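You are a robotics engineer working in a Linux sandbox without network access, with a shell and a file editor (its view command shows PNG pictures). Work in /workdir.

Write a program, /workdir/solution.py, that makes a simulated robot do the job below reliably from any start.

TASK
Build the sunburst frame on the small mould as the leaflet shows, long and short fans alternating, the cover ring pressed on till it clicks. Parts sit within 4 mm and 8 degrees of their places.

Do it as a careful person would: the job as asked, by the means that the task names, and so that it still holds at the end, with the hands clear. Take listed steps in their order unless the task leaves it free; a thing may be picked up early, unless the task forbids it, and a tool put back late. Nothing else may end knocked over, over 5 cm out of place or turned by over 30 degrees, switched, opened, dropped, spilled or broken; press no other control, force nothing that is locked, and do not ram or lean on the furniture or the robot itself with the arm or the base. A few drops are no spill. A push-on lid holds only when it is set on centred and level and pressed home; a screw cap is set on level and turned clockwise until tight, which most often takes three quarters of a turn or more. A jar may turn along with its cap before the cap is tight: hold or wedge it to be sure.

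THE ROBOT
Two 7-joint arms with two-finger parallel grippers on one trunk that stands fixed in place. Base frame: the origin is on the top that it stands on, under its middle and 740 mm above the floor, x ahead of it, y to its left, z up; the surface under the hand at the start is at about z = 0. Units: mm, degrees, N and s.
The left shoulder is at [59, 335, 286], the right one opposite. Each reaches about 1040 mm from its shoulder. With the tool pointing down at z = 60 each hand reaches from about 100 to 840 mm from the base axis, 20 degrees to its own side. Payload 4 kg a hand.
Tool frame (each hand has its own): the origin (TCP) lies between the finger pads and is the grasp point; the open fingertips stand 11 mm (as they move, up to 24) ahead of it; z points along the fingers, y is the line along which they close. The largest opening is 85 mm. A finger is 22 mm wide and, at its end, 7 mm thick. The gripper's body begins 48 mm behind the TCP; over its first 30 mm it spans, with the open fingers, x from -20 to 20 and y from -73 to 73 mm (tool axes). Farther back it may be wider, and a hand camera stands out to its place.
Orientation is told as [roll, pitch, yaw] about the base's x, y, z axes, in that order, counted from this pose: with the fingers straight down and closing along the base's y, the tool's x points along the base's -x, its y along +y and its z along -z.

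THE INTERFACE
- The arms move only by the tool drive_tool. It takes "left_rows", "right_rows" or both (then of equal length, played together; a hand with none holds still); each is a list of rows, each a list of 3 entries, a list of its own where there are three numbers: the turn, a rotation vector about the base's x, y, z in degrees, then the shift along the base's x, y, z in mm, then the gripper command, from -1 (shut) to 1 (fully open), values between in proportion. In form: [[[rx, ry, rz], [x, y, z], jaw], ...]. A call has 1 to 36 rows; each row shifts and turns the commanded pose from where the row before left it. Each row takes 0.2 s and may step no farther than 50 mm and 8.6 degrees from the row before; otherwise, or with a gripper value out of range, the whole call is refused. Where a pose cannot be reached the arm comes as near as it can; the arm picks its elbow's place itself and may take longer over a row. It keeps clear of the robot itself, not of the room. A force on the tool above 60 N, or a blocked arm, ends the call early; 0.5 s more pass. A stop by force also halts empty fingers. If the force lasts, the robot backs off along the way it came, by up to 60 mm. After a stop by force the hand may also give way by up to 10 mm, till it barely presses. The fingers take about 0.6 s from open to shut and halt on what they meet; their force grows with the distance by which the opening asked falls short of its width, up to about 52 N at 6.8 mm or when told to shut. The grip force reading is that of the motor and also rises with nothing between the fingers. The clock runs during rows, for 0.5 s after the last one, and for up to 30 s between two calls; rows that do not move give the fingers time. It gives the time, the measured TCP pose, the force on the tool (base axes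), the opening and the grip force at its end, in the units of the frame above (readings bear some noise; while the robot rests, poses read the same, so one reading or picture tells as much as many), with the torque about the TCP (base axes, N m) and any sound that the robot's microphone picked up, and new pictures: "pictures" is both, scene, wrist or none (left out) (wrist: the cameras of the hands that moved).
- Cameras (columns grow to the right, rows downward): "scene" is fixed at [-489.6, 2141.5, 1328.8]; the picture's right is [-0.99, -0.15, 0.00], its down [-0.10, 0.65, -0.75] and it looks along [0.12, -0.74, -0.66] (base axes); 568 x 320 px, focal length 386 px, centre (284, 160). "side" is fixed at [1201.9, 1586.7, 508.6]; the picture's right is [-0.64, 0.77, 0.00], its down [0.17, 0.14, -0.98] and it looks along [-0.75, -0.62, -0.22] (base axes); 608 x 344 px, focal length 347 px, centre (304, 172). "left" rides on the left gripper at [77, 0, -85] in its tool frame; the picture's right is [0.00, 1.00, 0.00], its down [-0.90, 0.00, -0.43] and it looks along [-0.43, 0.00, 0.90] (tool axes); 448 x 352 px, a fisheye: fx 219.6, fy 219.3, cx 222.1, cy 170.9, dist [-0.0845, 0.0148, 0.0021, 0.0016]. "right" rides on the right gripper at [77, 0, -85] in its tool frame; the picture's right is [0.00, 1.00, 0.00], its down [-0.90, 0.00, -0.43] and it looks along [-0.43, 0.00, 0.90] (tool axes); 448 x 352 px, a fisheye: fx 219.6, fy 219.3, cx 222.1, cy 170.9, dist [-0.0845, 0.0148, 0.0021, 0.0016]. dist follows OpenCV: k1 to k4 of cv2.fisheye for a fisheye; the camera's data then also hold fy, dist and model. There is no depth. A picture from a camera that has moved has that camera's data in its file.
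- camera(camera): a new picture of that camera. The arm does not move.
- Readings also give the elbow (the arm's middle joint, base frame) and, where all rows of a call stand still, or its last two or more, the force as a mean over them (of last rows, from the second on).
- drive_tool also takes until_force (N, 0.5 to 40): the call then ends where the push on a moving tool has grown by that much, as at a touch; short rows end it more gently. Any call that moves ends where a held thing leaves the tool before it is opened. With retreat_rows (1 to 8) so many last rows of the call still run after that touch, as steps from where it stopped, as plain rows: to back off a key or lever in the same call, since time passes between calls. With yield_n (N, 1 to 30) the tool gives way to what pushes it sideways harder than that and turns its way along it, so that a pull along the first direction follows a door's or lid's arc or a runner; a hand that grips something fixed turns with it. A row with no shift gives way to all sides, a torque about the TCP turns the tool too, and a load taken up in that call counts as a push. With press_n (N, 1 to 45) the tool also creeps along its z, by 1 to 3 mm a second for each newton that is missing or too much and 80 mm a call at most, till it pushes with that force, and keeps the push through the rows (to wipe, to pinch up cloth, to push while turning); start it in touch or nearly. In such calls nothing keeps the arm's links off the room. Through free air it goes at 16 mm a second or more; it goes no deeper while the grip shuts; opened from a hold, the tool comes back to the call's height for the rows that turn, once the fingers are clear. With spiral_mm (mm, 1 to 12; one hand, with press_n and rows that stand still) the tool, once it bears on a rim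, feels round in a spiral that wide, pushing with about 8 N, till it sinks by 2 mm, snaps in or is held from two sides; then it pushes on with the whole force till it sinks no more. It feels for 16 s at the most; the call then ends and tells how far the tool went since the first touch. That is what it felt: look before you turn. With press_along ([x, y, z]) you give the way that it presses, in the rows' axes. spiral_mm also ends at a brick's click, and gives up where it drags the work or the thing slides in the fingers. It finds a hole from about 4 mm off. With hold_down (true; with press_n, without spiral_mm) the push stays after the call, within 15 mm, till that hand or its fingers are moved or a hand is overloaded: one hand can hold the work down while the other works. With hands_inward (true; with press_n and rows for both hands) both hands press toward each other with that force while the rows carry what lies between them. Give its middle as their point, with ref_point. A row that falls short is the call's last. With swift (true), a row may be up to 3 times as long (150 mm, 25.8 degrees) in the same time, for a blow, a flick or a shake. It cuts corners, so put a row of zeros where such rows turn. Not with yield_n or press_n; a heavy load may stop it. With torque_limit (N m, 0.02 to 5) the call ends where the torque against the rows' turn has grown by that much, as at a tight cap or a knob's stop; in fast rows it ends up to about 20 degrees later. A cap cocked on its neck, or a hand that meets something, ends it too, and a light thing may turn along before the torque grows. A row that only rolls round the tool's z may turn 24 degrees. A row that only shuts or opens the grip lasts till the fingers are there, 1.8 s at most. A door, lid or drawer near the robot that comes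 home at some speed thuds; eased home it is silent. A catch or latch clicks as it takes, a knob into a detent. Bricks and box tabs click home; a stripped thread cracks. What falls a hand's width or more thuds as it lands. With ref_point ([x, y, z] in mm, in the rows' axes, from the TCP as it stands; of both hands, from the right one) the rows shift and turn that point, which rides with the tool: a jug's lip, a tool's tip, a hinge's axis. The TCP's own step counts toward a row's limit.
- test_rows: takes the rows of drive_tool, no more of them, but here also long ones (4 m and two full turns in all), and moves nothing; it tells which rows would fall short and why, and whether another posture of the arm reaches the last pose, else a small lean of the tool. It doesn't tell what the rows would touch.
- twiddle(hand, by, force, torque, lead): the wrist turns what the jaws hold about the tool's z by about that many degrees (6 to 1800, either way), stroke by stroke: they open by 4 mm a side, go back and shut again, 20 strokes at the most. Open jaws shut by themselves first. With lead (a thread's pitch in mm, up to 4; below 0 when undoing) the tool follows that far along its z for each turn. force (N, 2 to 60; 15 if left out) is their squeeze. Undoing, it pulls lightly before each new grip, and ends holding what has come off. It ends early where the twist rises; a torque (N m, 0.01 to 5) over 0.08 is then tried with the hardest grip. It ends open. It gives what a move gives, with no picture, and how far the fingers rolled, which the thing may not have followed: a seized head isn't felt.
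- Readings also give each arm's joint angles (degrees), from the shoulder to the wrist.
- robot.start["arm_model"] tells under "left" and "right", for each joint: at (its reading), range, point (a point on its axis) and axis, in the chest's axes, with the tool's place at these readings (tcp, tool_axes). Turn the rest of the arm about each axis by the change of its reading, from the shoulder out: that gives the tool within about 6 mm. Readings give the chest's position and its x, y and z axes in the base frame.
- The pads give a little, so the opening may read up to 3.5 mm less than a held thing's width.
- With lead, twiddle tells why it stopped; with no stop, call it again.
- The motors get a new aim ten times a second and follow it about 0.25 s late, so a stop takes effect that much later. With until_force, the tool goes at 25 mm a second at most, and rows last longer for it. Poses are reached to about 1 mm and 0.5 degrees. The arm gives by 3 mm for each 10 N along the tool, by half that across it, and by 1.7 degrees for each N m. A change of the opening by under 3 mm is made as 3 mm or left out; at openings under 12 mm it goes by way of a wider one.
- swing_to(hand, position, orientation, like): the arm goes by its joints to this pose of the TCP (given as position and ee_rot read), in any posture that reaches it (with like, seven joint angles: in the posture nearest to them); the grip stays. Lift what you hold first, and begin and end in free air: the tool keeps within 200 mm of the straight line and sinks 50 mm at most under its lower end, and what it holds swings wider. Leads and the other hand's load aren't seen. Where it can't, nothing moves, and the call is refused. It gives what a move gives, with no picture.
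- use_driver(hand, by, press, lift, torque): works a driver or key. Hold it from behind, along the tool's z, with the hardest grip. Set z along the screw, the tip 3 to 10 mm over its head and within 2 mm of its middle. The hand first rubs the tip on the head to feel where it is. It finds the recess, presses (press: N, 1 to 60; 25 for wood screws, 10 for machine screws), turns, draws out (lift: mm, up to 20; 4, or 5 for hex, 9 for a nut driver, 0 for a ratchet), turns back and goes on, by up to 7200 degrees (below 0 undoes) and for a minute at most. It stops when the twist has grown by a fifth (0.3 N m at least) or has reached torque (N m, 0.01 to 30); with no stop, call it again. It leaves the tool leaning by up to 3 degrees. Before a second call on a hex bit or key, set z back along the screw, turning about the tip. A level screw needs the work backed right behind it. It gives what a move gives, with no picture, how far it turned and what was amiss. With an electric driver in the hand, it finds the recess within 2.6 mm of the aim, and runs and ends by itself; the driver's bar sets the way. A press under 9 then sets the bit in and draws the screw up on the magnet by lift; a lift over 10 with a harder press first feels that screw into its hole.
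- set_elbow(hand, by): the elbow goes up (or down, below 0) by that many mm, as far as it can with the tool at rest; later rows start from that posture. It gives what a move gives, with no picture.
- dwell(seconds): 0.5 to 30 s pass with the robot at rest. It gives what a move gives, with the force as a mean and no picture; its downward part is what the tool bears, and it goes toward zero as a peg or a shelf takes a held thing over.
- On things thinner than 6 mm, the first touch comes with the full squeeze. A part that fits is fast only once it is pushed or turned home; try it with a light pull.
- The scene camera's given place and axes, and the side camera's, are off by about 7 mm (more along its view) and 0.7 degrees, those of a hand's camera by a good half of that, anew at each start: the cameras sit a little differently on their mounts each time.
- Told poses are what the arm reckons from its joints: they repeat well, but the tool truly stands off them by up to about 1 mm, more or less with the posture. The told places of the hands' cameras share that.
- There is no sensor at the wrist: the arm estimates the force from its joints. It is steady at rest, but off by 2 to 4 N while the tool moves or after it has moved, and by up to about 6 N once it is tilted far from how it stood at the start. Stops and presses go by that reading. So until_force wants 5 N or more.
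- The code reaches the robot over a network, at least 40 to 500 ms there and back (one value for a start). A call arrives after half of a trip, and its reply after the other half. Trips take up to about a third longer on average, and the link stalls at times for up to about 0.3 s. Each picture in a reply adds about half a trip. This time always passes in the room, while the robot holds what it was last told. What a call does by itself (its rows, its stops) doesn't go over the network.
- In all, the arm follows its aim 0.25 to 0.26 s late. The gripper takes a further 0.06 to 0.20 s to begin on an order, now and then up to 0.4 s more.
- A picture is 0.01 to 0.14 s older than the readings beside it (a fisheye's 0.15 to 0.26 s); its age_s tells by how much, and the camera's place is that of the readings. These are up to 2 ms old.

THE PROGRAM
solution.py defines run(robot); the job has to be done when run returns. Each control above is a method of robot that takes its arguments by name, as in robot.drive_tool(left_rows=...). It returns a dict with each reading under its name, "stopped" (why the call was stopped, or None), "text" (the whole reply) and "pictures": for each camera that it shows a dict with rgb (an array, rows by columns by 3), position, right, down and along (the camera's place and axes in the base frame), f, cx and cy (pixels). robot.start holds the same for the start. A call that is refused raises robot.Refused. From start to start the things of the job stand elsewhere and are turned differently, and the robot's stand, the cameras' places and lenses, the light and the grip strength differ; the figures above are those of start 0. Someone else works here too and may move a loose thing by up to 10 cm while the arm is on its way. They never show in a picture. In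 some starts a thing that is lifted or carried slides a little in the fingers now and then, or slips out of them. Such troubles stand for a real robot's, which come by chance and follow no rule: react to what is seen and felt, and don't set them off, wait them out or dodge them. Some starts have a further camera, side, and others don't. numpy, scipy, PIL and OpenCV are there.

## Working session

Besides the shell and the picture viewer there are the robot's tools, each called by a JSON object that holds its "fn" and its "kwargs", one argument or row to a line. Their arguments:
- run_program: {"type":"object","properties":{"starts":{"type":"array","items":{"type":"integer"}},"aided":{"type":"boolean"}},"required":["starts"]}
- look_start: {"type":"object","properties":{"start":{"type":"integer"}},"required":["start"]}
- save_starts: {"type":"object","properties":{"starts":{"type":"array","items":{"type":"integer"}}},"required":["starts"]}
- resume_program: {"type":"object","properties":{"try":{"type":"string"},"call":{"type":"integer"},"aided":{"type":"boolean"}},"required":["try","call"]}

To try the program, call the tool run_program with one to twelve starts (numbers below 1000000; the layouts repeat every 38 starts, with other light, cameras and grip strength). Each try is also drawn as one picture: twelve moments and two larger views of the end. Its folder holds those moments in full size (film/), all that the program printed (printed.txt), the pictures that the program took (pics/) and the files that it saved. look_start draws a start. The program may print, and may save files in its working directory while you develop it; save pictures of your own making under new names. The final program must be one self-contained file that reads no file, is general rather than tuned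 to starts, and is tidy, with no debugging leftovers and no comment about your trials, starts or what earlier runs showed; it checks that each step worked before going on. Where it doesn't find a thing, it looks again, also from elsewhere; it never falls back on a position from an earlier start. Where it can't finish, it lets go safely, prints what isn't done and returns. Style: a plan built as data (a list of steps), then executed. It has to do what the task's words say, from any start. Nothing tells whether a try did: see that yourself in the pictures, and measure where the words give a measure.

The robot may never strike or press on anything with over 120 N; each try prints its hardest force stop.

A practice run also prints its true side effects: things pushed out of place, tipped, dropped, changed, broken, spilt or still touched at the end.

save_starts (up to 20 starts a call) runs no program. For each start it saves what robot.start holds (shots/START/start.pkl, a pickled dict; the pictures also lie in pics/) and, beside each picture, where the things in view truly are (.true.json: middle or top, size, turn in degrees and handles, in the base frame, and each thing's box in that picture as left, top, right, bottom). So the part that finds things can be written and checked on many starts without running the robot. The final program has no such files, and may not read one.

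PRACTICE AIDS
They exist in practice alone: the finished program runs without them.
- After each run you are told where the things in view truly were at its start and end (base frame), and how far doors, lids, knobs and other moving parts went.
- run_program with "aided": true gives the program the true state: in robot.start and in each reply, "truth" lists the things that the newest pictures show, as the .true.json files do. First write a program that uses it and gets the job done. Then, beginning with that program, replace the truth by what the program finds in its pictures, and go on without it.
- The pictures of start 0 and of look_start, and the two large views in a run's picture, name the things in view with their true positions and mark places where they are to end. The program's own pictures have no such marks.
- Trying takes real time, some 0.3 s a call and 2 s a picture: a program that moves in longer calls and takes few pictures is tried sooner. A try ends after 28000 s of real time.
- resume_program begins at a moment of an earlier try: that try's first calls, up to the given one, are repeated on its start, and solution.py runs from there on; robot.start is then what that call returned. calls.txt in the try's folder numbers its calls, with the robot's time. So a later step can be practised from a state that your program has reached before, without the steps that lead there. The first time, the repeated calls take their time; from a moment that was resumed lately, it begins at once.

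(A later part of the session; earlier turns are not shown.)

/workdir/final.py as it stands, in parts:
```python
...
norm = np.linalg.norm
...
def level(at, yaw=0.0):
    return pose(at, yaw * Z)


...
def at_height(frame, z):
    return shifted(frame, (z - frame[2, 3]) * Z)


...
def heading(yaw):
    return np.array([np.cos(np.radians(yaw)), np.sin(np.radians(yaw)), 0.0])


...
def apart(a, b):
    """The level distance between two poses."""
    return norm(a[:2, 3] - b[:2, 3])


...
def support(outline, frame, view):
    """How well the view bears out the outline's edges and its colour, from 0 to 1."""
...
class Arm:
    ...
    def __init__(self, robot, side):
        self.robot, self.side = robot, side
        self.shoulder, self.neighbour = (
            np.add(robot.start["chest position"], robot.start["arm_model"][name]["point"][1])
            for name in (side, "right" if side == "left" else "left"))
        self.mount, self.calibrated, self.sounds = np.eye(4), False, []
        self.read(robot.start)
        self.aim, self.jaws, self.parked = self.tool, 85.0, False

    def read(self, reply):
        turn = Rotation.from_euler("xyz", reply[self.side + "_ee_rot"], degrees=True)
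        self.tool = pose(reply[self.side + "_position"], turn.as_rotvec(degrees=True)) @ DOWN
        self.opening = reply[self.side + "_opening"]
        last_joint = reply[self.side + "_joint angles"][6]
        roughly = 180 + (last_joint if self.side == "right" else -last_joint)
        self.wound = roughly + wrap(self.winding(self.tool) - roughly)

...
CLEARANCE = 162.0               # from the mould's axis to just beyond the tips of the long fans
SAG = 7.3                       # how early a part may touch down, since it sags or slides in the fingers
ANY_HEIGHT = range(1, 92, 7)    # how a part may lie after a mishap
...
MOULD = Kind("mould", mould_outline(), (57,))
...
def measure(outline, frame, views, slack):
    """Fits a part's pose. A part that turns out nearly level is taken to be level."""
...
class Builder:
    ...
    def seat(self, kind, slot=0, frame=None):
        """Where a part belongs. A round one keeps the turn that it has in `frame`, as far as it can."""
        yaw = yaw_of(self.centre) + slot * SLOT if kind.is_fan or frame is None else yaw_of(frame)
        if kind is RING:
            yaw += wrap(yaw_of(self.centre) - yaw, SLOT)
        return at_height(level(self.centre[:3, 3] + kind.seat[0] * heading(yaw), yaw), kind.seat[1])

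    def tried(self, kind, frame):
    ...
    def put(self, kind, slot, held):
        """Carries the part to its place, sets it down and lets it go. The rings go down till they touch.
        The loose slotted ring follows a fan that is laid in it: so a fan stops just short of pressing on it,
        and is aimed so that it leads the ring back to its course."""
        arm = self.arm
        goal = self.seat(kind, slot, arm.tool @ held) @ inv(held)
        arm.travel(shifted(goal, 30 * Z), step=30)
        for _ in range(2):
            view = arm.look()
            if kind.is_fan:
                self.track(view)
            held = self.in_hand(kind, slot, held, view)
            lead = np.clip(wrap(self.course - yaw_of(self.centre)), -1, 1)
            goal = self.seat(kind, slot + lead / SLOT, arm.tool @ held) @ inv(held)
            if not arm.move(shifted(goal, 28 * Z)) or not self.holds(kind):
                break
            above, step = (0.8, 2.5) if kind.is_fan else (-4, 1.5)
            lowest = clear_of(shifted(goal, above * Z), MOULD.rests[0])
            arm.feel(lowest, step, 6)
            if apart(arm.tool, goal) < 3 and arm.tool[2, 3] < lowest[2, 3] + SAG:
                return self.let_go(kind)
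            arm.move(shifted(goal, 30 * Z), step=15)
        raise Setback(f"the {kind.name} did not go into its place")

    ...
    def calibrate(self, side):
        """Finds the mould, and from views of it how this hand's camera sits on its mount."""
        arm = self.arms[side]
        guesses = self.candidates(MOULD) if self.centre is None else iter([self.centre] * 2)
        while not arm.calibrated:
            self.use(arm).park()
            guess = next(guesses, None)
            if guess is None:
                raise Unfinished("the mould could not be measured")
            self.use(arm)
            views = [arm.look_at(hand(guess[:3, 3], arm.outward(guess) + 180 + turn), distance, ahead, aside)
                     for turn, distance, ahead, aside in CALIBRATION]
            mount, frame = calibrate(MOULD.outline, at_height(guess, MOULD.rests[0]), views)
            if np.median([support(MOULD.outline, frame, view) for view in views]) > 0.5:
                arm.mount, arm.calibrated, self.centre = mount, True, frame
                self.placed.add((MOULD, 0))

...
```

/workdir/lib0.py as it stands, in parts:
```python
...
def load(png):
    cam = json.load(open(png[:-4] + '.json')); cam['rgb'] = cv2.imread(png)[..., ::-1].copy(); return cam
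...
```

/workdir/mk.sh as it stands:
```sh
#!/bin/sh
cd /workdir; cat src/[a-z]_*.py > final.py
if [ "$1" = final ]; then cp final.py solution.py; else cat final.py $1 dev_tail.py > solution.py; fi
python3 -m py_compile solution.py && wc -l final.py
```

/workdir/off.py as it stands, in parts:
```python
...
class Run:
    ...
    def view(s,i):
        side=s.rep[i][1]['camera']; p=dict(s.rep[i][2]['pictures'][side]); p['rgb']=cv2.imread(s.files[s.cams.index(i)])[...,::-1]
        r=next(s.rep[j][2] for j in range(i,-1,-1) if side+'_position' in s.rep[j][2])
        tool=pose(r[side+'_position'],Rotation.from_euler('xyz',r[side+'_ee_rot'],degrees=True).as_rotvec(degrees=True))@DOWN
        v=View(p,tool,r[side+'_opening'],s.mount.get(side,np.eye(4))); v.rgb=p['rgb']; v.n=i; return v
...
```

```bash
cd /workdir && cat > t38.py <<'EOF'
import glob,re,sys,numpy as np
np.set_printoptions(precision=1,suppress=True,linewidth=200,sign=' ')
for n in sys.argv[1:]:
  for f in sorted(glob.glob(f'runs/0{n}_start*/log.txt')):
    L=open(f).read().split('\n'); M={};side=None;ctx='';tr=[];conf=None;fin=False
    for l in L:
        m=re.match(r'mount (\w+) \[.*?\] \[.*?\] \[(\S+) (\S+)',l)
        if m: M[m[1]]=np.array([float(m[2]),float(m[3])])
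        m=re.match(r"  #\d+ camera \{'camera': '(\w+)'",l)
        if m: side=m[1]
        m=re.match(r'(check|put|inspect|find) ?(.*?)( \[|$)',l)
        if m: ctx=m[1]+' '+m[2]
        if 'press_n' in l: fin=True
        m=re.match(r'   measure (\w+) (slotted ring|mould) \[(\S+) (\S+) \S+ y(\S+)',l)
        if m and m[1] in('track','confirm'):
            tr.append((ctx,side,m[2],np.array([float(m[3]),float(m[4])]),float(m[5]),fin,m[1]))
    def pick(fn):
        v=[t[3]-M[t[1]] for t in tr if fn(t)]
        return np.mean(v,0) if v else np.array([np.nan]*2)
    conf=[t[3] for t in tr if t[6]=='confirm']; endr=[t[3] for t in tr if t[5] and t[2]=='slotted ring']
    print(f[5:17],'M l',M['left'],'r',M['right'],'| ring-M: set',pick(lambda t:t[0].startswith('check slotted') and t[2]=='slotted ring'),
      'long0-2',pick(lambda t:re.match(r'(put|check) long fan [02]$',t[0])),'longs',pick(lambda t:'long' in t[0]),'shorts',pick(lambda t:'short' in t[0]),
      'audit',pick(lambda t:t[0].startswith('inspect') and not t[5]))
EOF
python3 t38.py 28 29; sed -n 1,200p dev_tail.py | grep -n 'def \|measure' | head -40
```

```text
028_start400 M l [555.5 -19.9] r [554.5 -19.6] | ring-M: set [-0.7 -0.4] long0-2 [-1.5  0.1] longs [-1.  -0.3] shorts [-1.2 -0.4] audit [-1.4 -0. ]
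028_start401 M l [554.4 -20. ] r [554.1 -19.4] | ring-M: set [-0.1  0.3] long0-2 [-0.4  0.5] longs [-0.7  0.7] shorts [-0.7  1.5] audit [-0.6  1.4]
028_start402 M l [504.8 -20.6] r [504.5 -20.2] | ring-M: set [-0.3 -0.2] long0-2 [ 0.1  0. ] longs [-0.  -0.4] shorts [-0.5 -0.8] audit [-0.9 -0.8]
028_start403 M l [555.5 -19.4] r [555.6 -19.5] | ring-M: set [ 0.1 -0.6] long0-2 [ 0.2 -0.5] longs [-0.   0.5] shorts [ 0.1  1.3] audit [ 0.3  1.4]
028_start404 M l [554.5 -19.2] r [553.9 -19.5] | ring-M: set [-0.5 -0.4] long0-2 [-0.2 -0.5] longs [-0.3 -0.2] shorts [-0.7  0.6] audit [-0.9  0.9]
028_start405 M l [ 555.1   80.5] r [ 555.6   80.1] | ring-M: set [-0.3  0.7] long0-2 [ 0.   0.7] longs [-0.1  1.1] shorts [-0.   1.3] audit [-0.2  1.2]
028_start406 M l [555.3 -20.2] r [555.1 -20.6] | ring-M: set [-0.5  0.1] long0-2 [-0.7  0.2] longs [-0.5  0.1] shorts [-0.7  0.5] audit [-0.9  0.2]
028_start407 M l [554.5 -20.6] r [554.9 -20.5] | ring-M: set [-0.8  0. ] long0-2 [-0.7  0. ] longs [-0.7  0.1] shorts [-1.   0.3] audit [-0.9  0.3]
028_start408 M l [ 477.7   24.3] r [ 478.    24.9] | ring-M: set [-0.7  0.9] long0-2 [-1.   1.3] longs [-0.9  0.7] shorts [-1.  0.] audit [-0.9 -0.3]
028_start409 M l [555.2 -20.3] r [555.2 -20.4] | ring-M: set [-0.8 -0.1] long0-2 [-0.8 -0.5] longs [-0.8 -0.7] shorts [-0.7 -1.1] audit [-0.5 -1.2]
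028_start410 M l [504.8 -20.3] r [505.4 -20. ] | ring-M: set [ 0.   0.1] long0-2 [ 0.9  0.4] longs [ 0.4 -0.3] shorts [-0.5  0.3] audit [-0.6 -0. ]
028_start411 M l [504.9 -19.4] r [505.1 -18.7] | ring-M: set [-0.2 -0.1] long0-2 [ 0.4  0.1] longs [ 0.6  0.5] shorts [ 0.6  1.1] audit [ 0.4  1.1]
029_start189 M l [555.2 -19.9] r [555.  -19.1] | ring-M: set [ 0.   0.2] long0-2 [ 0.1  0.1] longs [ 0.8 -0.1] shorts [ 1.1  0.1] audit [ 1.3 -0.1]
029_start193 M l [ 554.8   30.5] r [ 555.1   31. ] | ring-M: set [-0.7  1. ] long0-2 [-0.9  0.8] longs [-0.2  1. ] shorts [ 0.2  1.3] audit [-0.2  1.3]
029_start332 M l [ 477.2   25. ] r [ 477.1   24.1] | ring-M: set [-1.  -0.1] long0-2 [-0.6 -0.4] longs [-0.8 -0.7] shorts [-1.3 -0.5] audit [-1.3 -0.5]
029_start412 M l [555.2 -20.3] r [555.6 -20.6] | ring-M: set [-0.6 -0.3] long0-2 [-0.6 -0.1] longs [-0.3 -0.7] shorts [-0.6 -1. ] audit [ 0.1 -1.4]
029_start413 M l [455.2 -70.6] r [455.1 -71.8] | ring-M: set [ 0.8  0.6] long0-2 [ 0.7  0.3] longs [ 0.7 -0.1] shorts [ 0.8 -0.9] audit [ 0.5 -1.3]
029_start414 M l [553.7 -19.4] r [554.7 -19. ] | ring-M: set [ 0.5  0.5] long0-2 [ 0.6  0.5] longs [ 0.5  0.9] shorts [ 0.4  1.3] audit [ 0.2  1.3]
029_start415 M l [ 555.5   81.3] r [ 555.1   80.8] | ring-M: set [-0.1  1.1] long0-2 [ 0.4  1.2] longs [-0.  1.] shorts [-0.7  1. ] audit [-0.5  1.2]
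029_start416 M l [554.6 -20.9] r [555.4 -19.8] | ring-M: set [-0.5  0. ] long0-2 [ 0.  -0.2] longs [-0.2 -0.7] shorts [-0.3 -1.1] audit [-0.8 -1.1]
029_start417 M l [554.9 -19.2] r [554.4 -19. ] | ring-M: set [-0.3 -0.4] long0-2 [-0.2 -0.4] longs [-0.1  0.1] shorts [ 0.3  1.4] audit [-0.   1.3]
029_start422 M l [555.6 -18.8] r [555.1 -18.7] | ring-M: set [-0.1  0. ] long0-2 [-0.1 -0.3] longs [ 0.4  0.1] shorts [ 0.2  0.8] audit [-0.   1.2]
029_start425 M l [556.1 -18.8] r [556.  -19.2] | ring-M: set [-0.6 -0.6] long0-2 [-0.2 -0.4] longs [ 0.2 -0.9] shorts [ 0.9 -0.3] audit [ 1.3 -0.3]
029_start428 M l [506.2 -19.2] r [506.1 -20.7] | ring-M: set [-0.5 -0.6] long0-2 [-0.7 -0.5] longs [-0.3 -0.4] shorts [ 0.5 -0.1] audit [ 0.7  0. ]
6:def L(*a): print(*a, file=_log, flush=True)
7:def _p(f): return f"[{f[0,3]:.1f} {f[1,3]:.1f} {f[2,3]:.1f} y{yaw_of(f):.1f} t{tilt_of(f):.1f}]"
9:    def __init__(s, r):
12:    def _slim(s, rep):
14:    def __getattr__(s, name):
15:        def call(**kw):
27:def _trace(cls, name):
29:    def g(self, *a, **k):
36:_detect, _measure, _sits, _calibrate, _depth = Builder.detect, measure, Builder.sits, calibrate, [0]
38:def _d(self, kind, *a, **k):
41:def measure(outline, frame, views, *a, **k):
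42:    r = _measure(outline, frame, views, *a, **k)
45:        L('   measure', _sy._getframe(1).f_code.co_name, _names[id(outline)], _p(r), 'd', (carry(d, outline.middle) - outline.middle).round(1), turn_of(d).round(1), 'sup', *[f'{support(outline, r, v):.2f}' for v in views])
47:def _s(self, kind, slot, views):
51:def calibrate(outline, frame, views):
55:def best_fit(outline, starts, view, slack):
57:    L('   measure', _sy._getframe(1).f_code.co_name.replace('size_up', 'far'), _names[id(outline)], _p(r.frame), 'd', (carry(d, outline.middle) - outline.middle).round(1), turn_of(d).round(1), 'sup', f'{r.worth:.2f}'); return r
59:def _si(self, *a): L('  ** setback', *a); Exception.__init__(self, *a)
63:def run(robot):
```

```bash
cd /workdir && cat t34.py | head -50; python3 t34.py 28 2>&1 | tail -25
```

```text
import glob,re,sys,numpy as np
rows=[]
num=lambda s:np.array(s.split(),float)
for d in sorted(sum((glob.glob(f'runs/{int(n):03d}_*') for n in sys.argv[1:]),[])):
    cur=None; recs={}; insp=0; audit={}
    for l in open(d+'/log.txt'):
        m=re.match(r'take (\w+) fan \[(\S+) (\S+) (\S+) y',l)
        if m: take=[float(m[i]) for i in (2,3,4)]
        m=re.match(r'put (\w+) fan (\d+)',l)
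        if m: cur=dict(run=d[-3:],long=m[1]=='long',slot=int(m[2]),take=take)
        if l.startswith('inspect'): insp+=1; cur=None
        m=re.match(r'  #\d+ t\d+ ([lr]) n\d+ until_force=6',l)
        if m and cur: cur['arm']=m[1]
        m=re.match(r'   measure track slotted ring \[(\S+) (\S+) \S+ y(\S+)',l)
        if m: ring=[float(m[i]) for i in(1,2,3)]
        m=re.match(r'   measure (in_hand|sits) \w+ fan \[(\S+) (\S+) \S+ y(\S+) t\S+ d \[(.*?)\] \[(.*?)\] sup (\S+)',l)
        if m and cur:
            if m[1]=='in_hand': cur['ih']=num(m[5]); cur['sup']=float(m[7])
            elif 'ih' in cur: cur['sit']=num(m[5]); rows.append(cur); recs[cur['slot']]=cur; cur=None
        elif m and insp==1:
            slot=int(round((float(m[4])-ring[2])/22.5))%16
            if slot in recs and 'aud' not in recs[slot]: recs[slot]['aud']=num(m[5])
rows=[r for r in rows if 'aud' in r and abs(r['aud'][0])<6 and abs(r['sit'][0])<6]
if __name__=='__main__':
  for lg in (1,0):
    for lo,hi in ((0,.55),(.55,.75),(.75,1.1)):
        R=[r for r in rows if r['long']==lg and lo<=r['sup']<hi]
        if len(R)<5: continue
        a=np.array([[r['ih'][0],r['sit'][0],r['aud'][0],r['aud'][2],r['take'][2]] for r in R])
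        print('long' if lg else 'short',lo,len(R),'mean',a.mean(0).round(2),'sd',a.std(0).round(2),'corr ih-sit,ih-aud',np.corrcoef(a.T)[0,1:3].round(2),'slope',np.polyfit(a[:,0],a[:,2],1).round(2),'res',np.std(a[:,2]-np.polyval(np.polyfit(a[:,0],a[:,2],1),a[:,0])).round(2),'max',a[:,2].max(),a[:,2].min())
  for run in sorted({r['run'] for r in rows}):
    a=np.array([[r['ih'][0],r['sit'][0],r['aud'][0],r['aud'][2]] for r in rows if r['run']==run]); print(run,a.mean(0).round(1),a[:,2].max(),end=' | ')
long 0.75 90 mean [ 0.18 -0.25  0.58 -1.05 20.8 ] sd [0.81 0.8  0.94 0.7  0.77] corr ih-sit,ih-aud [0.63 0.56] slope [0.65 0.46] res 0.78 max 2.7 -1.2
short 0.55 26 mean [ 0.57 -0.92 -0.53 -0.42 20.87] sd [0.9  0.61 0.65 0.59 0.35] corr ih-sit,ih-aud [-0.32 -0.33] slope [-0.24 -0.39] res 0.61 max 0.7 -1.8
short 0.75 69 mean [-0.1  -0.25  0.24 -0.73 21.01] sd [0.83 0.7  1.04 0.77 0.44] corr ih-sit,ih-aud [-0.2  -0.15] slope [-0.19  0.22] res 1.03 max 2.2 -2.1
400 [ 0.  -0.5  1.  -2. ] 2.7 | 401 [-0.2 -0.5 -0.1 -0.4] 0.9 | 402 [ 0.3  0.4  0.7 -0.5] 1.8 | 403 [-0.3 -1.1 -0.6 -0.8] 0.5 | 404 [ 0.3 -0.5 -0.2 -0.5] 1.4 | 405 [ 0.3 -0.9 -0.8 -0.4] 0.7 | 406 [ 0.2  0.1  1.1 -1.5] 2.2 | 407 [ 0.2 -0.4 -0.2 -0.4] 1.0 | 408 [ 0.4  0.1  0.8 -1. ] 2.4 | 409 [-0.2 -0.3  0.1 -0.5] 0.8 | 410 [ 0.5  0.1  1.6 -1.4] 2.6 | 411 [ 0.1 -0.8 -0.  -0.8] 1.4 | 
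```

```bash
cd /workdir && cat > t39.py <<'EOF'
import glob,re,sys,numpy as np,pickle
np.set_printoptions(precision=2,suppress=True,linewidth=200,sign=' ')
h=lambda a:np.array([np.cos(np.radians(a)),np.sin(np.radians(a))])
rows=[]
for n in sys.argv[1:]:
  for f in sorted(glob.glob(f'runs/0{n}_start*/log.txt')):
    L=open(f).read().split('\n'); M={};side=None;ctx='';cur=None;fin=False;ring=None;done={};tool=None
    for i,l in enumerate(L):
        m=re.match(r'mount (\w+) \[.*?\] \[.*?\] \[(\S+) (\S+)',l)
        if m: M[m[1]]=np.array([float(m[2]),float(m[3])])
        m=re.match(r"  #\d+ camera \{'camera': '(\w+)'",l)
        if m: side=m[1]
        if 'press_n' in l: fin=True
        m=re.match(r'  #\d+ t\d+ [lr] n(\d+) (until_force=6 )?\[(\S+), (\S+), (\S+)\] \[(\S+), (\S+), (\S+)\]',l)
        if m and cur is not None and ctx=='put':
            cur['tools'].append((bool(m[2]),np.array([float(m[k]) for k in (3,4,5,6,7,8)])))
        m=re.match(r'(check|put|inspect|find|comb) ?(long fan|short fan)? ?(\d+)?(?: \[(\S+) (\S+) (\S+))?',l)
        if m:
            ctx=m[1]
            if ctx=='put': cur=dict(run=f[5:17],kind=m[2],slot=int(m[3]),held=float(m[4]),tools=[],M=M) if m[2] else None
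        m=re.match(r'   measure track slotted ring \[(\S+) (\S+) \S+ y(\S+)',l)
        if m:
            ring=np.array([float(m[k]) for k in(1,2,3)])
            if cur is not None and ctx=='put': cur['ring_put']=ring; cur['side']=side
        m=re.match(r'   measure in_hand \w+ fan .* d \[\s*(\S+)',l)
        if m and cur is not None: cur['inhand']=float(m[1])
        m=re.match(r'   measure sits (long fan|short fan) \[(\S+) (\S+) \S+ y(\S+)',l)
        if m and not fin:
            p=np.array([float(m[k]) for k in(2,3,4)]); mid=p[:2]+(55.6 if m[1]=='long fan' else 45.5)*h(p[2])
            if ctx=='check' and cur is not None:
                cur['check']=mid; cur['ring_check']=ring; done[cur['slot']]=cur
            elif ctx=='inspect':
                for c in done.values():
                    if np.linalg.norm(c['check']-mid)<10: c['audit']=mid;c['ring_audit']=ring;c['aside']=side
    rows+=[c for c in done.values() if 'audit' in c]
pickle.dump(rows,open('rows.pkl','wb'))
def err(c,p,cen,yaw):
    a=yaw+22.5*c['slot']; R=100.9 if c['kind']=='long fan' else 90.8
    d=p-cen-R*h(a); return np.array([d@h(a),d@h(a+90)])
for kind in('long fan','short fan'):
    R=[c for c in rows if c['kind']==kind]
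    course=lambda c:22.5*round(c['ring_put'][2]/22.5)
    for name,fn in (('check vs ring at put',lambda c:err(c,c['check'],c['ring_put'][:2],c['ring_put'][2])),
                    ('check vs ring at check',lambda c:err(c,c['check'],c['ring_check'][:2],c['ring_check'][2])),
                    ('audit vs ring',lambda c:err(c,c['audit'],c['ring_audit'][:2],c['ring_audit'][2])),
                    ('audit vs mould/course',lambda c:err(c,c['audit'],c['M'][c['aside']],course(c))),
                    ('audit vs mould/ringturn',lambda c:err(c,c['audit'],c['M'][c['aside']],c['ring_audit'][2])),
                    ('audit-check',lambda c:err(c,c['audit'],c['M']['left'],course(c))-err(c,c['check'],c['M']['left'],course(c)))):
        e=np.array([fn(c) for c in R]); n=np.linalg.norm(e,axis=1)
        print(kind,len(R),f'{name:26s}','mean',e.mean(0),'sd',e.std(0),'|e| 90/99/max',np.percentile(n,[90,99,100]))
EOF
python3 t39.py 26 27 28 29
```

```text
long fan 384 check vs ring at put       mean [-0.3  -0.15] sd [ 0.89  0.81] |e| 90/99/max [ 1.86  2.74  3.72]
long fan 384 check vs ring at check     mean [-0.37 -0.09] sd [ 0.82  0.45] |e| 90/99/max [ 1.54  2.3   2.49]
long fan 384 audit vs ring              mean [ 0.43 -0.12] sd [ 0.9   0.76] |e| 90/99/max [ 1.98  2.72  2.86]
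long fan 384 audit vs mould/course      mean [ 0.43  0.2 ] sd [ 1.16  1.04] |e| 90/99/max [ 2.42  3.32  3.8 ]
long fan 384 audit vs mould/ringturn    mean [ 0.43 -0.12] sd [ 1.16  1.09] |e| 90/99/max [ 2.47  3.14  3.8 ]
long fan 384 audit-check                mean [ 0.67  0.06] sd [ 0.74  0.39] |e| 90/99/max [ 1.65  2.41  4.02]
short fan 384 check vs ring at put       mean [-0.5  -0.23] sd [ 0.79  0.96] |e| 90/99/max [ 2.02  3.    3.49]
short fan 384 check vs ring at check     mean [-0.59 -0.11] sd [ 0.81  0.65] |e| 90/99/max [ 1.8   2.49  2.6 ]
short fan 384 audit vs ring              mean [-0.05 -0.12] sd [ 0.97  0.7 ] |e| 90/99/max [ 1.83  2.34  2.86]
short fan 384 audit vs mould/course      mean [-0.05  0.17] sd [ 1.44  1.26] |e| 90/99/max [ 2.79  3.46  4.67]
short fan 384 audit vs mould/ringturn    mean [-0.05 -0.12] sd [ 1.44  1.22] |e| 90/99/max [ 2.68  3.4   4.66]
short fan 384 audit-check                mean [ 0.44  0.17] sd [ 0.55  0.68] |e| 90/99/max [ 1.51  2.08  2.45]
```

```bash
cd /workdir && cat > t40.py <<'EOF'
import sys
from off import *
from multiprocessing import Pool
np.set_printoptions(precision=2,suppress=True,linewidth=200,sign=' ')
def one(a):
    r=Run(*a); M={}; out=[]; cam=None; ctx=''; fin=False
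    for l in r.log:
        m=re.match(r'mount (\w+) \[.*?\] \[.*?\] \[(\S+) (\S+)',l)
        if m: M[m[1]]=np.array([float(m[2]),float(m[3])])
        m=re.match(r"  #(\d+) camera \{'camera': '(\w+)'",l)
        if m: cam=int(m[1]); side=m[2]
        m=re.match(r'(check|put|inspect|find|comb) ?(long fan|short fan|cover|slotted)?',l)
        if m: ctx=m[1]+' '+str(m[2])
        if 'press_n' in l: fin=True
        m=re.match(r'   measure track slotted ring \[(\S+) (\S+) \S+ y(\S+)',l)
        if m:
            v=r.view(cam); ring=level((float(m[1]),float(m[2]),57),float(m[3]))
            f=measure(MOULD.outline,ring,[v],(3,3,0,0,0,0))
            out.append((ctx+(' fin' if fin else ''),f[:2,3]-M[side],ring[:2,3]-M[side],support(MOULD.outline,f,v),a))
    return out
if __name__=='__main__':
    jobs=[(int(d.split('/')[-1][:3]),d.split('start')[-1]) for n in sys.argv[1:] for d in sorted(glob.glob(f'/workdir/runs/0{n}_start*'))]
    with Pool(os.cpu_count()) as p: res=sum(p.map(one,jobs),[])
    pickle.dump(res,open('t40.pkl','wb'))
    for c in sorted({x[0] for x in res}):
        e=np.array([x[1] for x in res if x[0]==c]); s=np.array([x[3] for x in res if x[0]==c]); n=norm(e,axis=1)
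        print(f'{c:22s}',len(e),'mean',e.mean(0),'sd',e.std(0),'|e|50/90/99/max',np.percentile(n,[50,90,99,100]),'sup',np.percentile(s,[0,5,50]))
    for a in jobs:
        e=np.array([x[1] for x in res if x[4]==a and 'fan' in x[0]]); print(a,e.mean(0),e.std(0))
EOF
nproc; time python3 t40.py 28 29
```

```text
2
check cover            24 mean [  0.74  10.53] sd [ 24.57  34.26] |e|50/90/99/max [   1.95  105.1   107.93  108.09] sup [ 0.11  0.12  0.49]
check long fan         193 mean [ 0.54 -0.21] sd [ 0.64  0.47] |e|50/90/99/max [ 0.73  1.36  2.69  3.05] sup [ 0.22  0.28  0.53]
check short fan        192 mean [ 0.48 -0.19] sd [ 0.52  0.46] |e|50/90/99/max [ 0.66  1.36  2.04  2.39] sup [ 0.28  0.35  0.56]
check slotted          24 mean [-0.1  -0.85] sd [ 0.47  0.39] |e|50/90/99/max [ 1.01  1.33  1.55  1.6 ] sup [ 0.33  0.41  0.59]
inspect None           104 mean [ 0.57 -0.25] sd [ 0.47  0.39] |e|50/90/99/max [ 0.72  1.33  1.99  2.25] sup [ 0.2   0.33  0.56]
inspect None fin       96 mean [ 0.08  4.78] sd [ 36.78  49.16] |e|50/90/99/max [   1.23  107.16  109.7   127.31] sup [ 0.07  0.08  0.52]
put long fan           194 mean [ 0.68 -0.16] sd [ 1.03  0.93] |e|50/90/99/max [ 1.15  2.54  3.14  3.75] sup [ 0.18  0.3   0.44]
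put short fan          193 mean [ 0.36 -0.05] sd [ 0.82  0.86] |e|50/90/99/max [ 0.82  2.11  2.64  2.97] sup [ 0.19  0.27  0.42]
(28, '400') [ 0.37  0.25] [ 0.64  0.71]
(28, '401') [ 0.63  0.05] [ 0.55  0.76]
(28, '402') [ 0.65  0.03] [ 0.96  0.84]
(28, '403') [ 0.55 -0.41] [ 0.75  0.75]
(28, '404') [ 0.64 -0.26] [ 0.74  0.89]
(28, '405') [ 0.38 -0.16] [ 0.72  0.39]
(28, '406') [ 0.72  0.08] [ 0.64  0.71]
(28, '407') [ 0.65 -0.1 ] [ 0.28  0.35]
(28, '408') [ 0.4   0.08] [ 0.59  0.47]
(28, '409') [ 0.64 -0.38] [ 0.34  0.7 ]
(28, '410') [ 1.   -0.19] [ 1.16  0.9 ]
(28, '411') [ 0.17 -0.25] [ 0.98  0.7 ]
(29, '189') [ 0.05 -0.17] [ 0.89  0.67]
(29, '193') [ 0.23 -0.28] [ 0.44  0.26]
(29, '332') [ 0.63 -0.08] [ 0.37  0.73]
(29, '412') [ 0.61 -0.1 ] [ 0.83  0.75]
(29, '413') [ 0.29 -0.18] [ 1.02  0.67]
(29, '414') [ 0.66 -0.42] [ 0.68  0.33]
(29, '415') [ 0.62 -0.15] [ 0.51  0.54]
(29, '416') [ 0.68  0.07] [ 0.74  0.64]
(29, '417') [ 0.62 -0.14] [ 0.72  0.5 ]
(29, '422') [ 0.11 -0.46] [ 0.92  0.6 ]
(29, '425') [ 0.53 -0.23] [ 0.97  1.21]
(29, '428') [ 0.56 -0.22] [ 0.89  0.87]
real	0m10.450s
user	0m18.427s
sys	0m0.527s
```

```bash
cd /workdir && cat > t41.py <<'EOF'
import pickle,numpy as np,glob,re
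np.set_printoptions(precision=2,suppress=True,linewidth=200,sign=' ')
h=lambda a:np.array([np.cos(np.radians(a)),np.sin(np.radians(a))])
rows=pickle.load(open('rows.pkl','rb'))
for kind in('long fan','short fan'):
    A=[]
    for c in rows:
        if c['kind']!=kind or abs(c['held']-(42.5 if kind=='long fan' else 37.5))>3: continue
        T=c['tools']; k=[i for i,t in enumerate(T) if t[0]]
        if len(k)!=1 or len(T)<k[0]+2: continue
        k=k[0]; r=c['ring_put']; course=22.5*round(r[2]/22.5); a=r[2]+np.clip(course-r[2],-1,1)+22.5*c['slot']
        if abs(T[k][1][3])>3 or abs(T[k][1][4])>3: continue
        B=np.array([h(a),h(a+90)]); goal=r[:2]+(45.3+c['held'])*h(a); R=100.9 if kind=='long fan' else 90.8
        A.append(np.r_[B@(T[k-1][1][:2]-goal),B@(T[k][1][:2]-goal),B@(T[k+1][1][:2]-goal),B@(c['check']-r[:2]-R*h(a)),B@(c['audit']-r[:2]-R*h(a)),c['inhand'],T[k][1][:2]-goal,c['check']-r[:2]-R*h(a),B@T[k][1][[4,3]]*0+[(B@(np.array([-T[k][1][4],T[k][1][3]])))[0],(B@(np.array([-T[k][1][4],T[k][1][3]])))[1]]])
    A=np.array(A); print(kind,len(A))
    for n,i in (('tool above',0),('tool down',2),('tool opened',4),('fan check',6),('fan audit',8),('tool down base',11),('fan check base',13),('tilt',15)):
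        print(f'  {n:15s} mean',A[:,i:i+2].mean(0),'sd',A[:,i:i+2].std(0))
    for j,nm in((0,'axial'),(1,'lateral')):
        y=(A[:,6+j]+A[:,8+j])/2
        for cols in([2+j],[2+j,15+j],[2+j,15+j,10]):
            X=np.c_[A[:,cols],np.ones(len(A))]; w=np.linalg.lstsq(X,y,rcond=None)[0]
            print('  ',nm,cols,'w',w,'sd',y.std().round(2),'->',(y-X@w).std().round(2))
w=[]
for f in glob.glob('runs/02[6-9]_start*/log.txt'):
    last=None
    for l in open(f):
        m=re.match(r'   measure track slotted ring \[(\S+) (\S+) .* sup (\S+)',l)
        if m:
            p=np.array([float(m[1]),float(m[2])])
            if last is not None and np.linalg.norm(p-last)>6: w.append(float(m[3]))
            elif float(m[3])>0.6: last=p
print('far ring fits',len(w),np.percentile(w,[50,90,100]))
EOF
python3 t41.py; awk '/^check cover/{f=1} f' runs/029_start417/log.txt | grep 'track\|confirm' | cut -c1-150
```

```text
long fan 365
  tool above      mean [ 0.    0.12] sd [ 0.45  0.49]
  tool down       mean [-0.04  0.15] sd [ 0.41  0.47]
  tool opened     mean [-0.05  0.14] sd [ 0.4   0.46]
  fan check       mean [-0.3   0.05] sd [ 0.87  0.69]
  fan audit       mean [ 0.37  0.11] sd [ 0.86  0.76]
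  tool down base  mean [ 0.06  0.03] sd [ 0.44  0.46]
  fan check base  mean [-0.    0.16] sd [ 0.77  0.83]
  tilt            mean [-0. -0.] sd [ 0.18  0.16]
   axial [2] w [ 0.53  0.06] sd 0.78 -> 0.75
   axial [2, 15] w [ 0.53 -0.12  0.06] sd 0.78 -> 0.75
   axial [2, 15, 10] w [ 0.65  0.08  0.8   0.06] sd 0.78 -> 0.49
   lateral [3] w [ 0.94 -0.06] sd 0.7 -> 0.55
   lateral [3, 16] w [ 0.94 -0.04 -0.06] sd 0.7 -> 0.55
   lateral [3, 16, 10] w [ 0.94 -0.05 -0.02 -0.06] sd 0.7 -> 0.55
short fan 376
  tool above      mean [ 0.05  0.05] sd [ 0.45  0.51]
  tool down       mean [ 0.01  0.07] sd [ 0.42  0.45]
  tool opened     mean [-0.02  0.08] sd [ 0.4   0.45]
  fan check       mean [-0.51 -0.06] sd [ 0.8   0.83]
  fan audit       mean [-0.06  0.1 ] sd [ 0.91  0.72]
  tool down base  mean [ 0.03 -0.  ] sd [ 0.45  0.43]
  fan check base  mean [-0.14  0.05] sd [ 0.86  0.91]
  tilt            mean [-0.02  0.  ] sd [ 0.18  0.17]
   axial [2] w [ 0.71 -0.29] sd 0.81 -> 0.75
   axial [2, 15] w [ 0.71 -0.13 -0.29] sd 0.81 -> 0.75
   axial [2, 15, 10] w [ 0.7  -0.08 -0.18 -0.28] sd 0.81 -> 0.73
   lateral [3] w [ 0.95 -0.05] sd 0.7 -> 0.55
   lateral [3, 16] w [ 0.95 -0.03 -0.05] sd 0.7 -> 0.55
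   lateral [3, 16, 10] w [ 0.94 -0.03  0.07 -0.05] sd 0.7 -> 0.55
far ring fits 77 [ 0.21  0.27  0.3 ]
   measure track slotted ring [555.0 -18.1 57.0 y89.3 t0.0] d [-0.1 -0.   0. ] [ 0.   0.  -1.1] sup 0.20
   measure track slotted ring [551.6 -16.6 57.0 y91.4 t0.0] d [1.4 3.3 0. ] [0. 0. 1.] sup 0.17
   measure track slotted ring [595.3 76.9 57.0 y91.2 t0.0] d [ 94.6 -41.    0. ] [0.  0.  0.8] sup 0.22
   measure track slotted ring [648.8 -57.6 57.0 y89.8 t0.0] d [-40.2 -93.6   0. ] [ 0.   0.  -0.7] sup 0.16
   measure track slotted ring [595.4 78.1 57.0 y89.7 t0.0] d [ 95.8 -41.1   0. ] [ 0.   0.  -0.7] sup 0.23
   measure confirm mould [554.7 -19.0 57.0 y90.4 t0.0] d [-1.   0.3  0. ] [ 0.  0. -0.] sup 0.54 0.58 0.41 0.51
```

```bash
cd /workdir && cp solution.py solution_030.py && rm -rf src_old7 && cp -r src src_old7 && grep -n 'calibrated' dev_tail.py src/*.py; python3 - <<'EOF'
def edit(p,pairs):
    s=open(p).read()
    for a,b in pairs:
        assert s.count(a)==1,(a,s.count(a))
        s=s.replace(a,b)
    open(p,'w').write(s)
edit('src/d_arm.py',[("""        self.mount, self.calibrated, self.sounds = np.eye(4), False, []
""","""        self.mount, self.sounds = np.eye(4), []
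        self.mould = None       # the mould's pose, as measured together with the camera's mounting error
""")])
edit('src/e_builder.py',[
("while not arm.calibrated:","while arm.mould is None:"),
("arm.mount, arm.calibrated, self.centre = mount, True, frame","arm.mount, arm.mould, self.centre = mount, frame, frame"),
("""as far as it can.\"\"\"
""","""as far as it can.
        Fans are centred on the mould rather than on the loose slotted ring, unless the mould has been moved.\"\"\"
"""),
("""        return at_height(level(self.centre[:3, 3] + kind.seat[0] * heading(yaw), yaw), kind.seat[1])
""","""        centre = self.arm.mould if kind.is_fan and apart(self.arm.mould, self.centre) < PLAY else self.centre
        return at_height(level(centre[:3, 3] + kind.seat[0] * heading(yaw), yaw), kind.seat[1])
"""),
("""SAG = 7.3 ""","""PLAY = 2.8                      # more than the slotted ring can shift on the boss
SAG = 7.3 """),
("and is aimed so that it leads the ring back to its course.","and is aimed so that it leads the ring back to the mould's axis and to its course."),
])
EOF
./mk.sh; awk 'length>120' final.py; diff -r src_old7 src
```

```text
src/d_arm.py:43:        self.mount, self.calibrated, self.sounds = np.eye(4), False, []
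src/e_builder.py:481:        while not arm.calibrated:
src/e_builder.py:491:                arm.mount, arm.calibrated, self.centre = mount, True, frame
1171 final.py
diff -r src_old7/d_arm.py src/d_arm.py
43c43,44
<         self.mount, self.calibrated, self.sounds = np.eye(4), False, []
---
>         self.mount, self.sounds = np.eye(4), []
>         self.mould = None       # the mould's pose, as measured together with the camera's mounting error
diff -r src_old7/e_builder.py src/e_builder.py
5a6
> PLAY = 2.8                      # more than the slotted ring can shift on the boss
143c144,145
<         """Where a part belongs. A round one keeps the turn that it has in `frame`, as far as it can."""
---
>         """Where a part belongs. A round one keeps the turn that it has in `frame`, as far as it can.
>         Fans are centred on the mould rather than on the loose slotted ring, unless the mould has been moved."""
147c149,150
<         return at_height(level(self.centre[:3, 3] + kind.seat[0] * heading(yaw), yaw), kind.seat[1])
---
>         centre = self.arm.mould if kind.is_fan and apart(self.arm.mould, self.centre) < PLAY else self.centre
>         return at_height(level(centre[:3, 3] + kind.seat[0] * heading(yaw), yaw), kind.seat[1])
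379c382
<         and is aimed so that it leads the ring back to its course."""
---
>         and is aimed so that it leads the ring back to the mould's axis and to its course."""
481c484
<         while not arm.calibrated:
---
>         while arm.mould is None:
491c494
<                 arm.mount, arm.calibrated, self.centre = mount, True, frame
---
>                 arm.mount, arm.mould, self.centre = mount, frame, frame
```

```bash
cd /workdir && ls && cat mk.sh rep.sh && wc -l src/*.py && diff -r src src_old7
```

```text
__pycache__
ba.py
dev_tail.py
dims.py
err.py
ev1.py
ev2.py
exp1.py
final.py
geo.py
held.pkl
held17.pkl
kr0.pkl
lib0.py
mk.sh
mont.py
off.py
pics
refit.py
rep.sh
rows.pkl
runs
shots
solution.py
solution_030.py
src
src_old1
src_old2
src_old3
src_old4
src_old5
src_old6
src_old7
start0
steps.pkl
t1.py
t10.py
t11.py
t12.py
t13.py
t14.py
t15.py
t16.py
t17.py
t18.py
t19.py
t2.py
t20.py
t21.py
t22.py
t23.py
t24.py
t25.py
t26.py
t27.py
t28.py
t29.py
t3.py
t30.py
t31.py
t32.py
t33.py
t34.py
t35.py
t36.py
t37.py
t38.py
t39.py
t4.py
t40.pkl
t40.py
t41.py
t5.py
t6.py
t7.py
t8.py
t9.py
t_spot.py
tints.py
tints2.py
tr.py
tr030.txt
up.py
v
x_cover.py
x_drop.py
x_probe.py
x_push.py
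x_smoke.py
#!/bin/sh
cd /workdir; cat src/[a-z]_*.py > final.py
if [ "$1" = final ]; then cp final.py solution.py; else cat final.py $1 dev_tail.py > solution.py; fi
python3 -m py_compile solution.py && wc -l final.py
#!/bin/sh
# rep.sh N : setbacks of a batch
for d in /workdir/runs/$(printf %03d $1)_*; do printf "== %s: " $(basename $d); grep '\*\* ' $d/log.txt | sed 's/  \*\* //; s/setback //; s/stopped in row.*hand): //; s/; the commanded.*//; s/ y-*[0-9.]* t[0-9.]*\]/]/; s/\.[0-9]//g; s/the //g; s/ fan//' | grep -v '^dropped' | tr '\n' ';' | cut -c1-${2:-900}; echo; done
   83 src/a_geometry.py
   84 src/b_outlines.py
  213 src/c_vision.py
  165 src/d_arm.py
  626 src/e_builder.py
 1171 total
diff -r src/d_arm.py src_old7/d_arm.py
43,44c43
<         self.mount, self.sounds = np.eye(4), []
<         self.mould = None       # the mould's pose, as measured together with the camera's mounting error
---
>         self.mount, self.calibrated, self.sounds = np.eye(4), False, []
diff -r src/e_builder.py src_old7/e_builder.py
6d5
< PLAY = 2.8                      # more than the slotted ring can shift on the boss
144,145c143
<         """Where a part belongs. A round one keeps the turn that it has in `frame`, as far as it can.
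<         Fans are centred on the mould rather than on the loose slotted ring, unless the mould has been moved."""
---
>         """Where a part belongs. A round one keeps the turn that it has in `frame`, as far as it can."""
149,150c147
<         centre = self.arm.mould if kind.is_fan and apart(self.arm.mould, self.centre) < PLAY else self.centre
<         return at_height(level(centre[:3, 3] + kind.seat[0] * heading(yaw), yaw), kind.seat[1])
---
>         return at_height(level(self.centre[:3, 3] + kind.seat[0] * heading(yaw), yaw), kind.seat[1])
382c379
<         and is aimed so that it leads the ring back to the mould's axis and to its course."""
---
>         and is aimed so that it leads the ring back to its course."""
484c481
<         while arm.mould is None:
---
>         while not arm.calibrated:
494c491
<                 arm.mount, arm.mould, self.centre = mount, frame, frame
---
>                 arm.mount, arm.calibrated, self.centre = mount, True, frame
```

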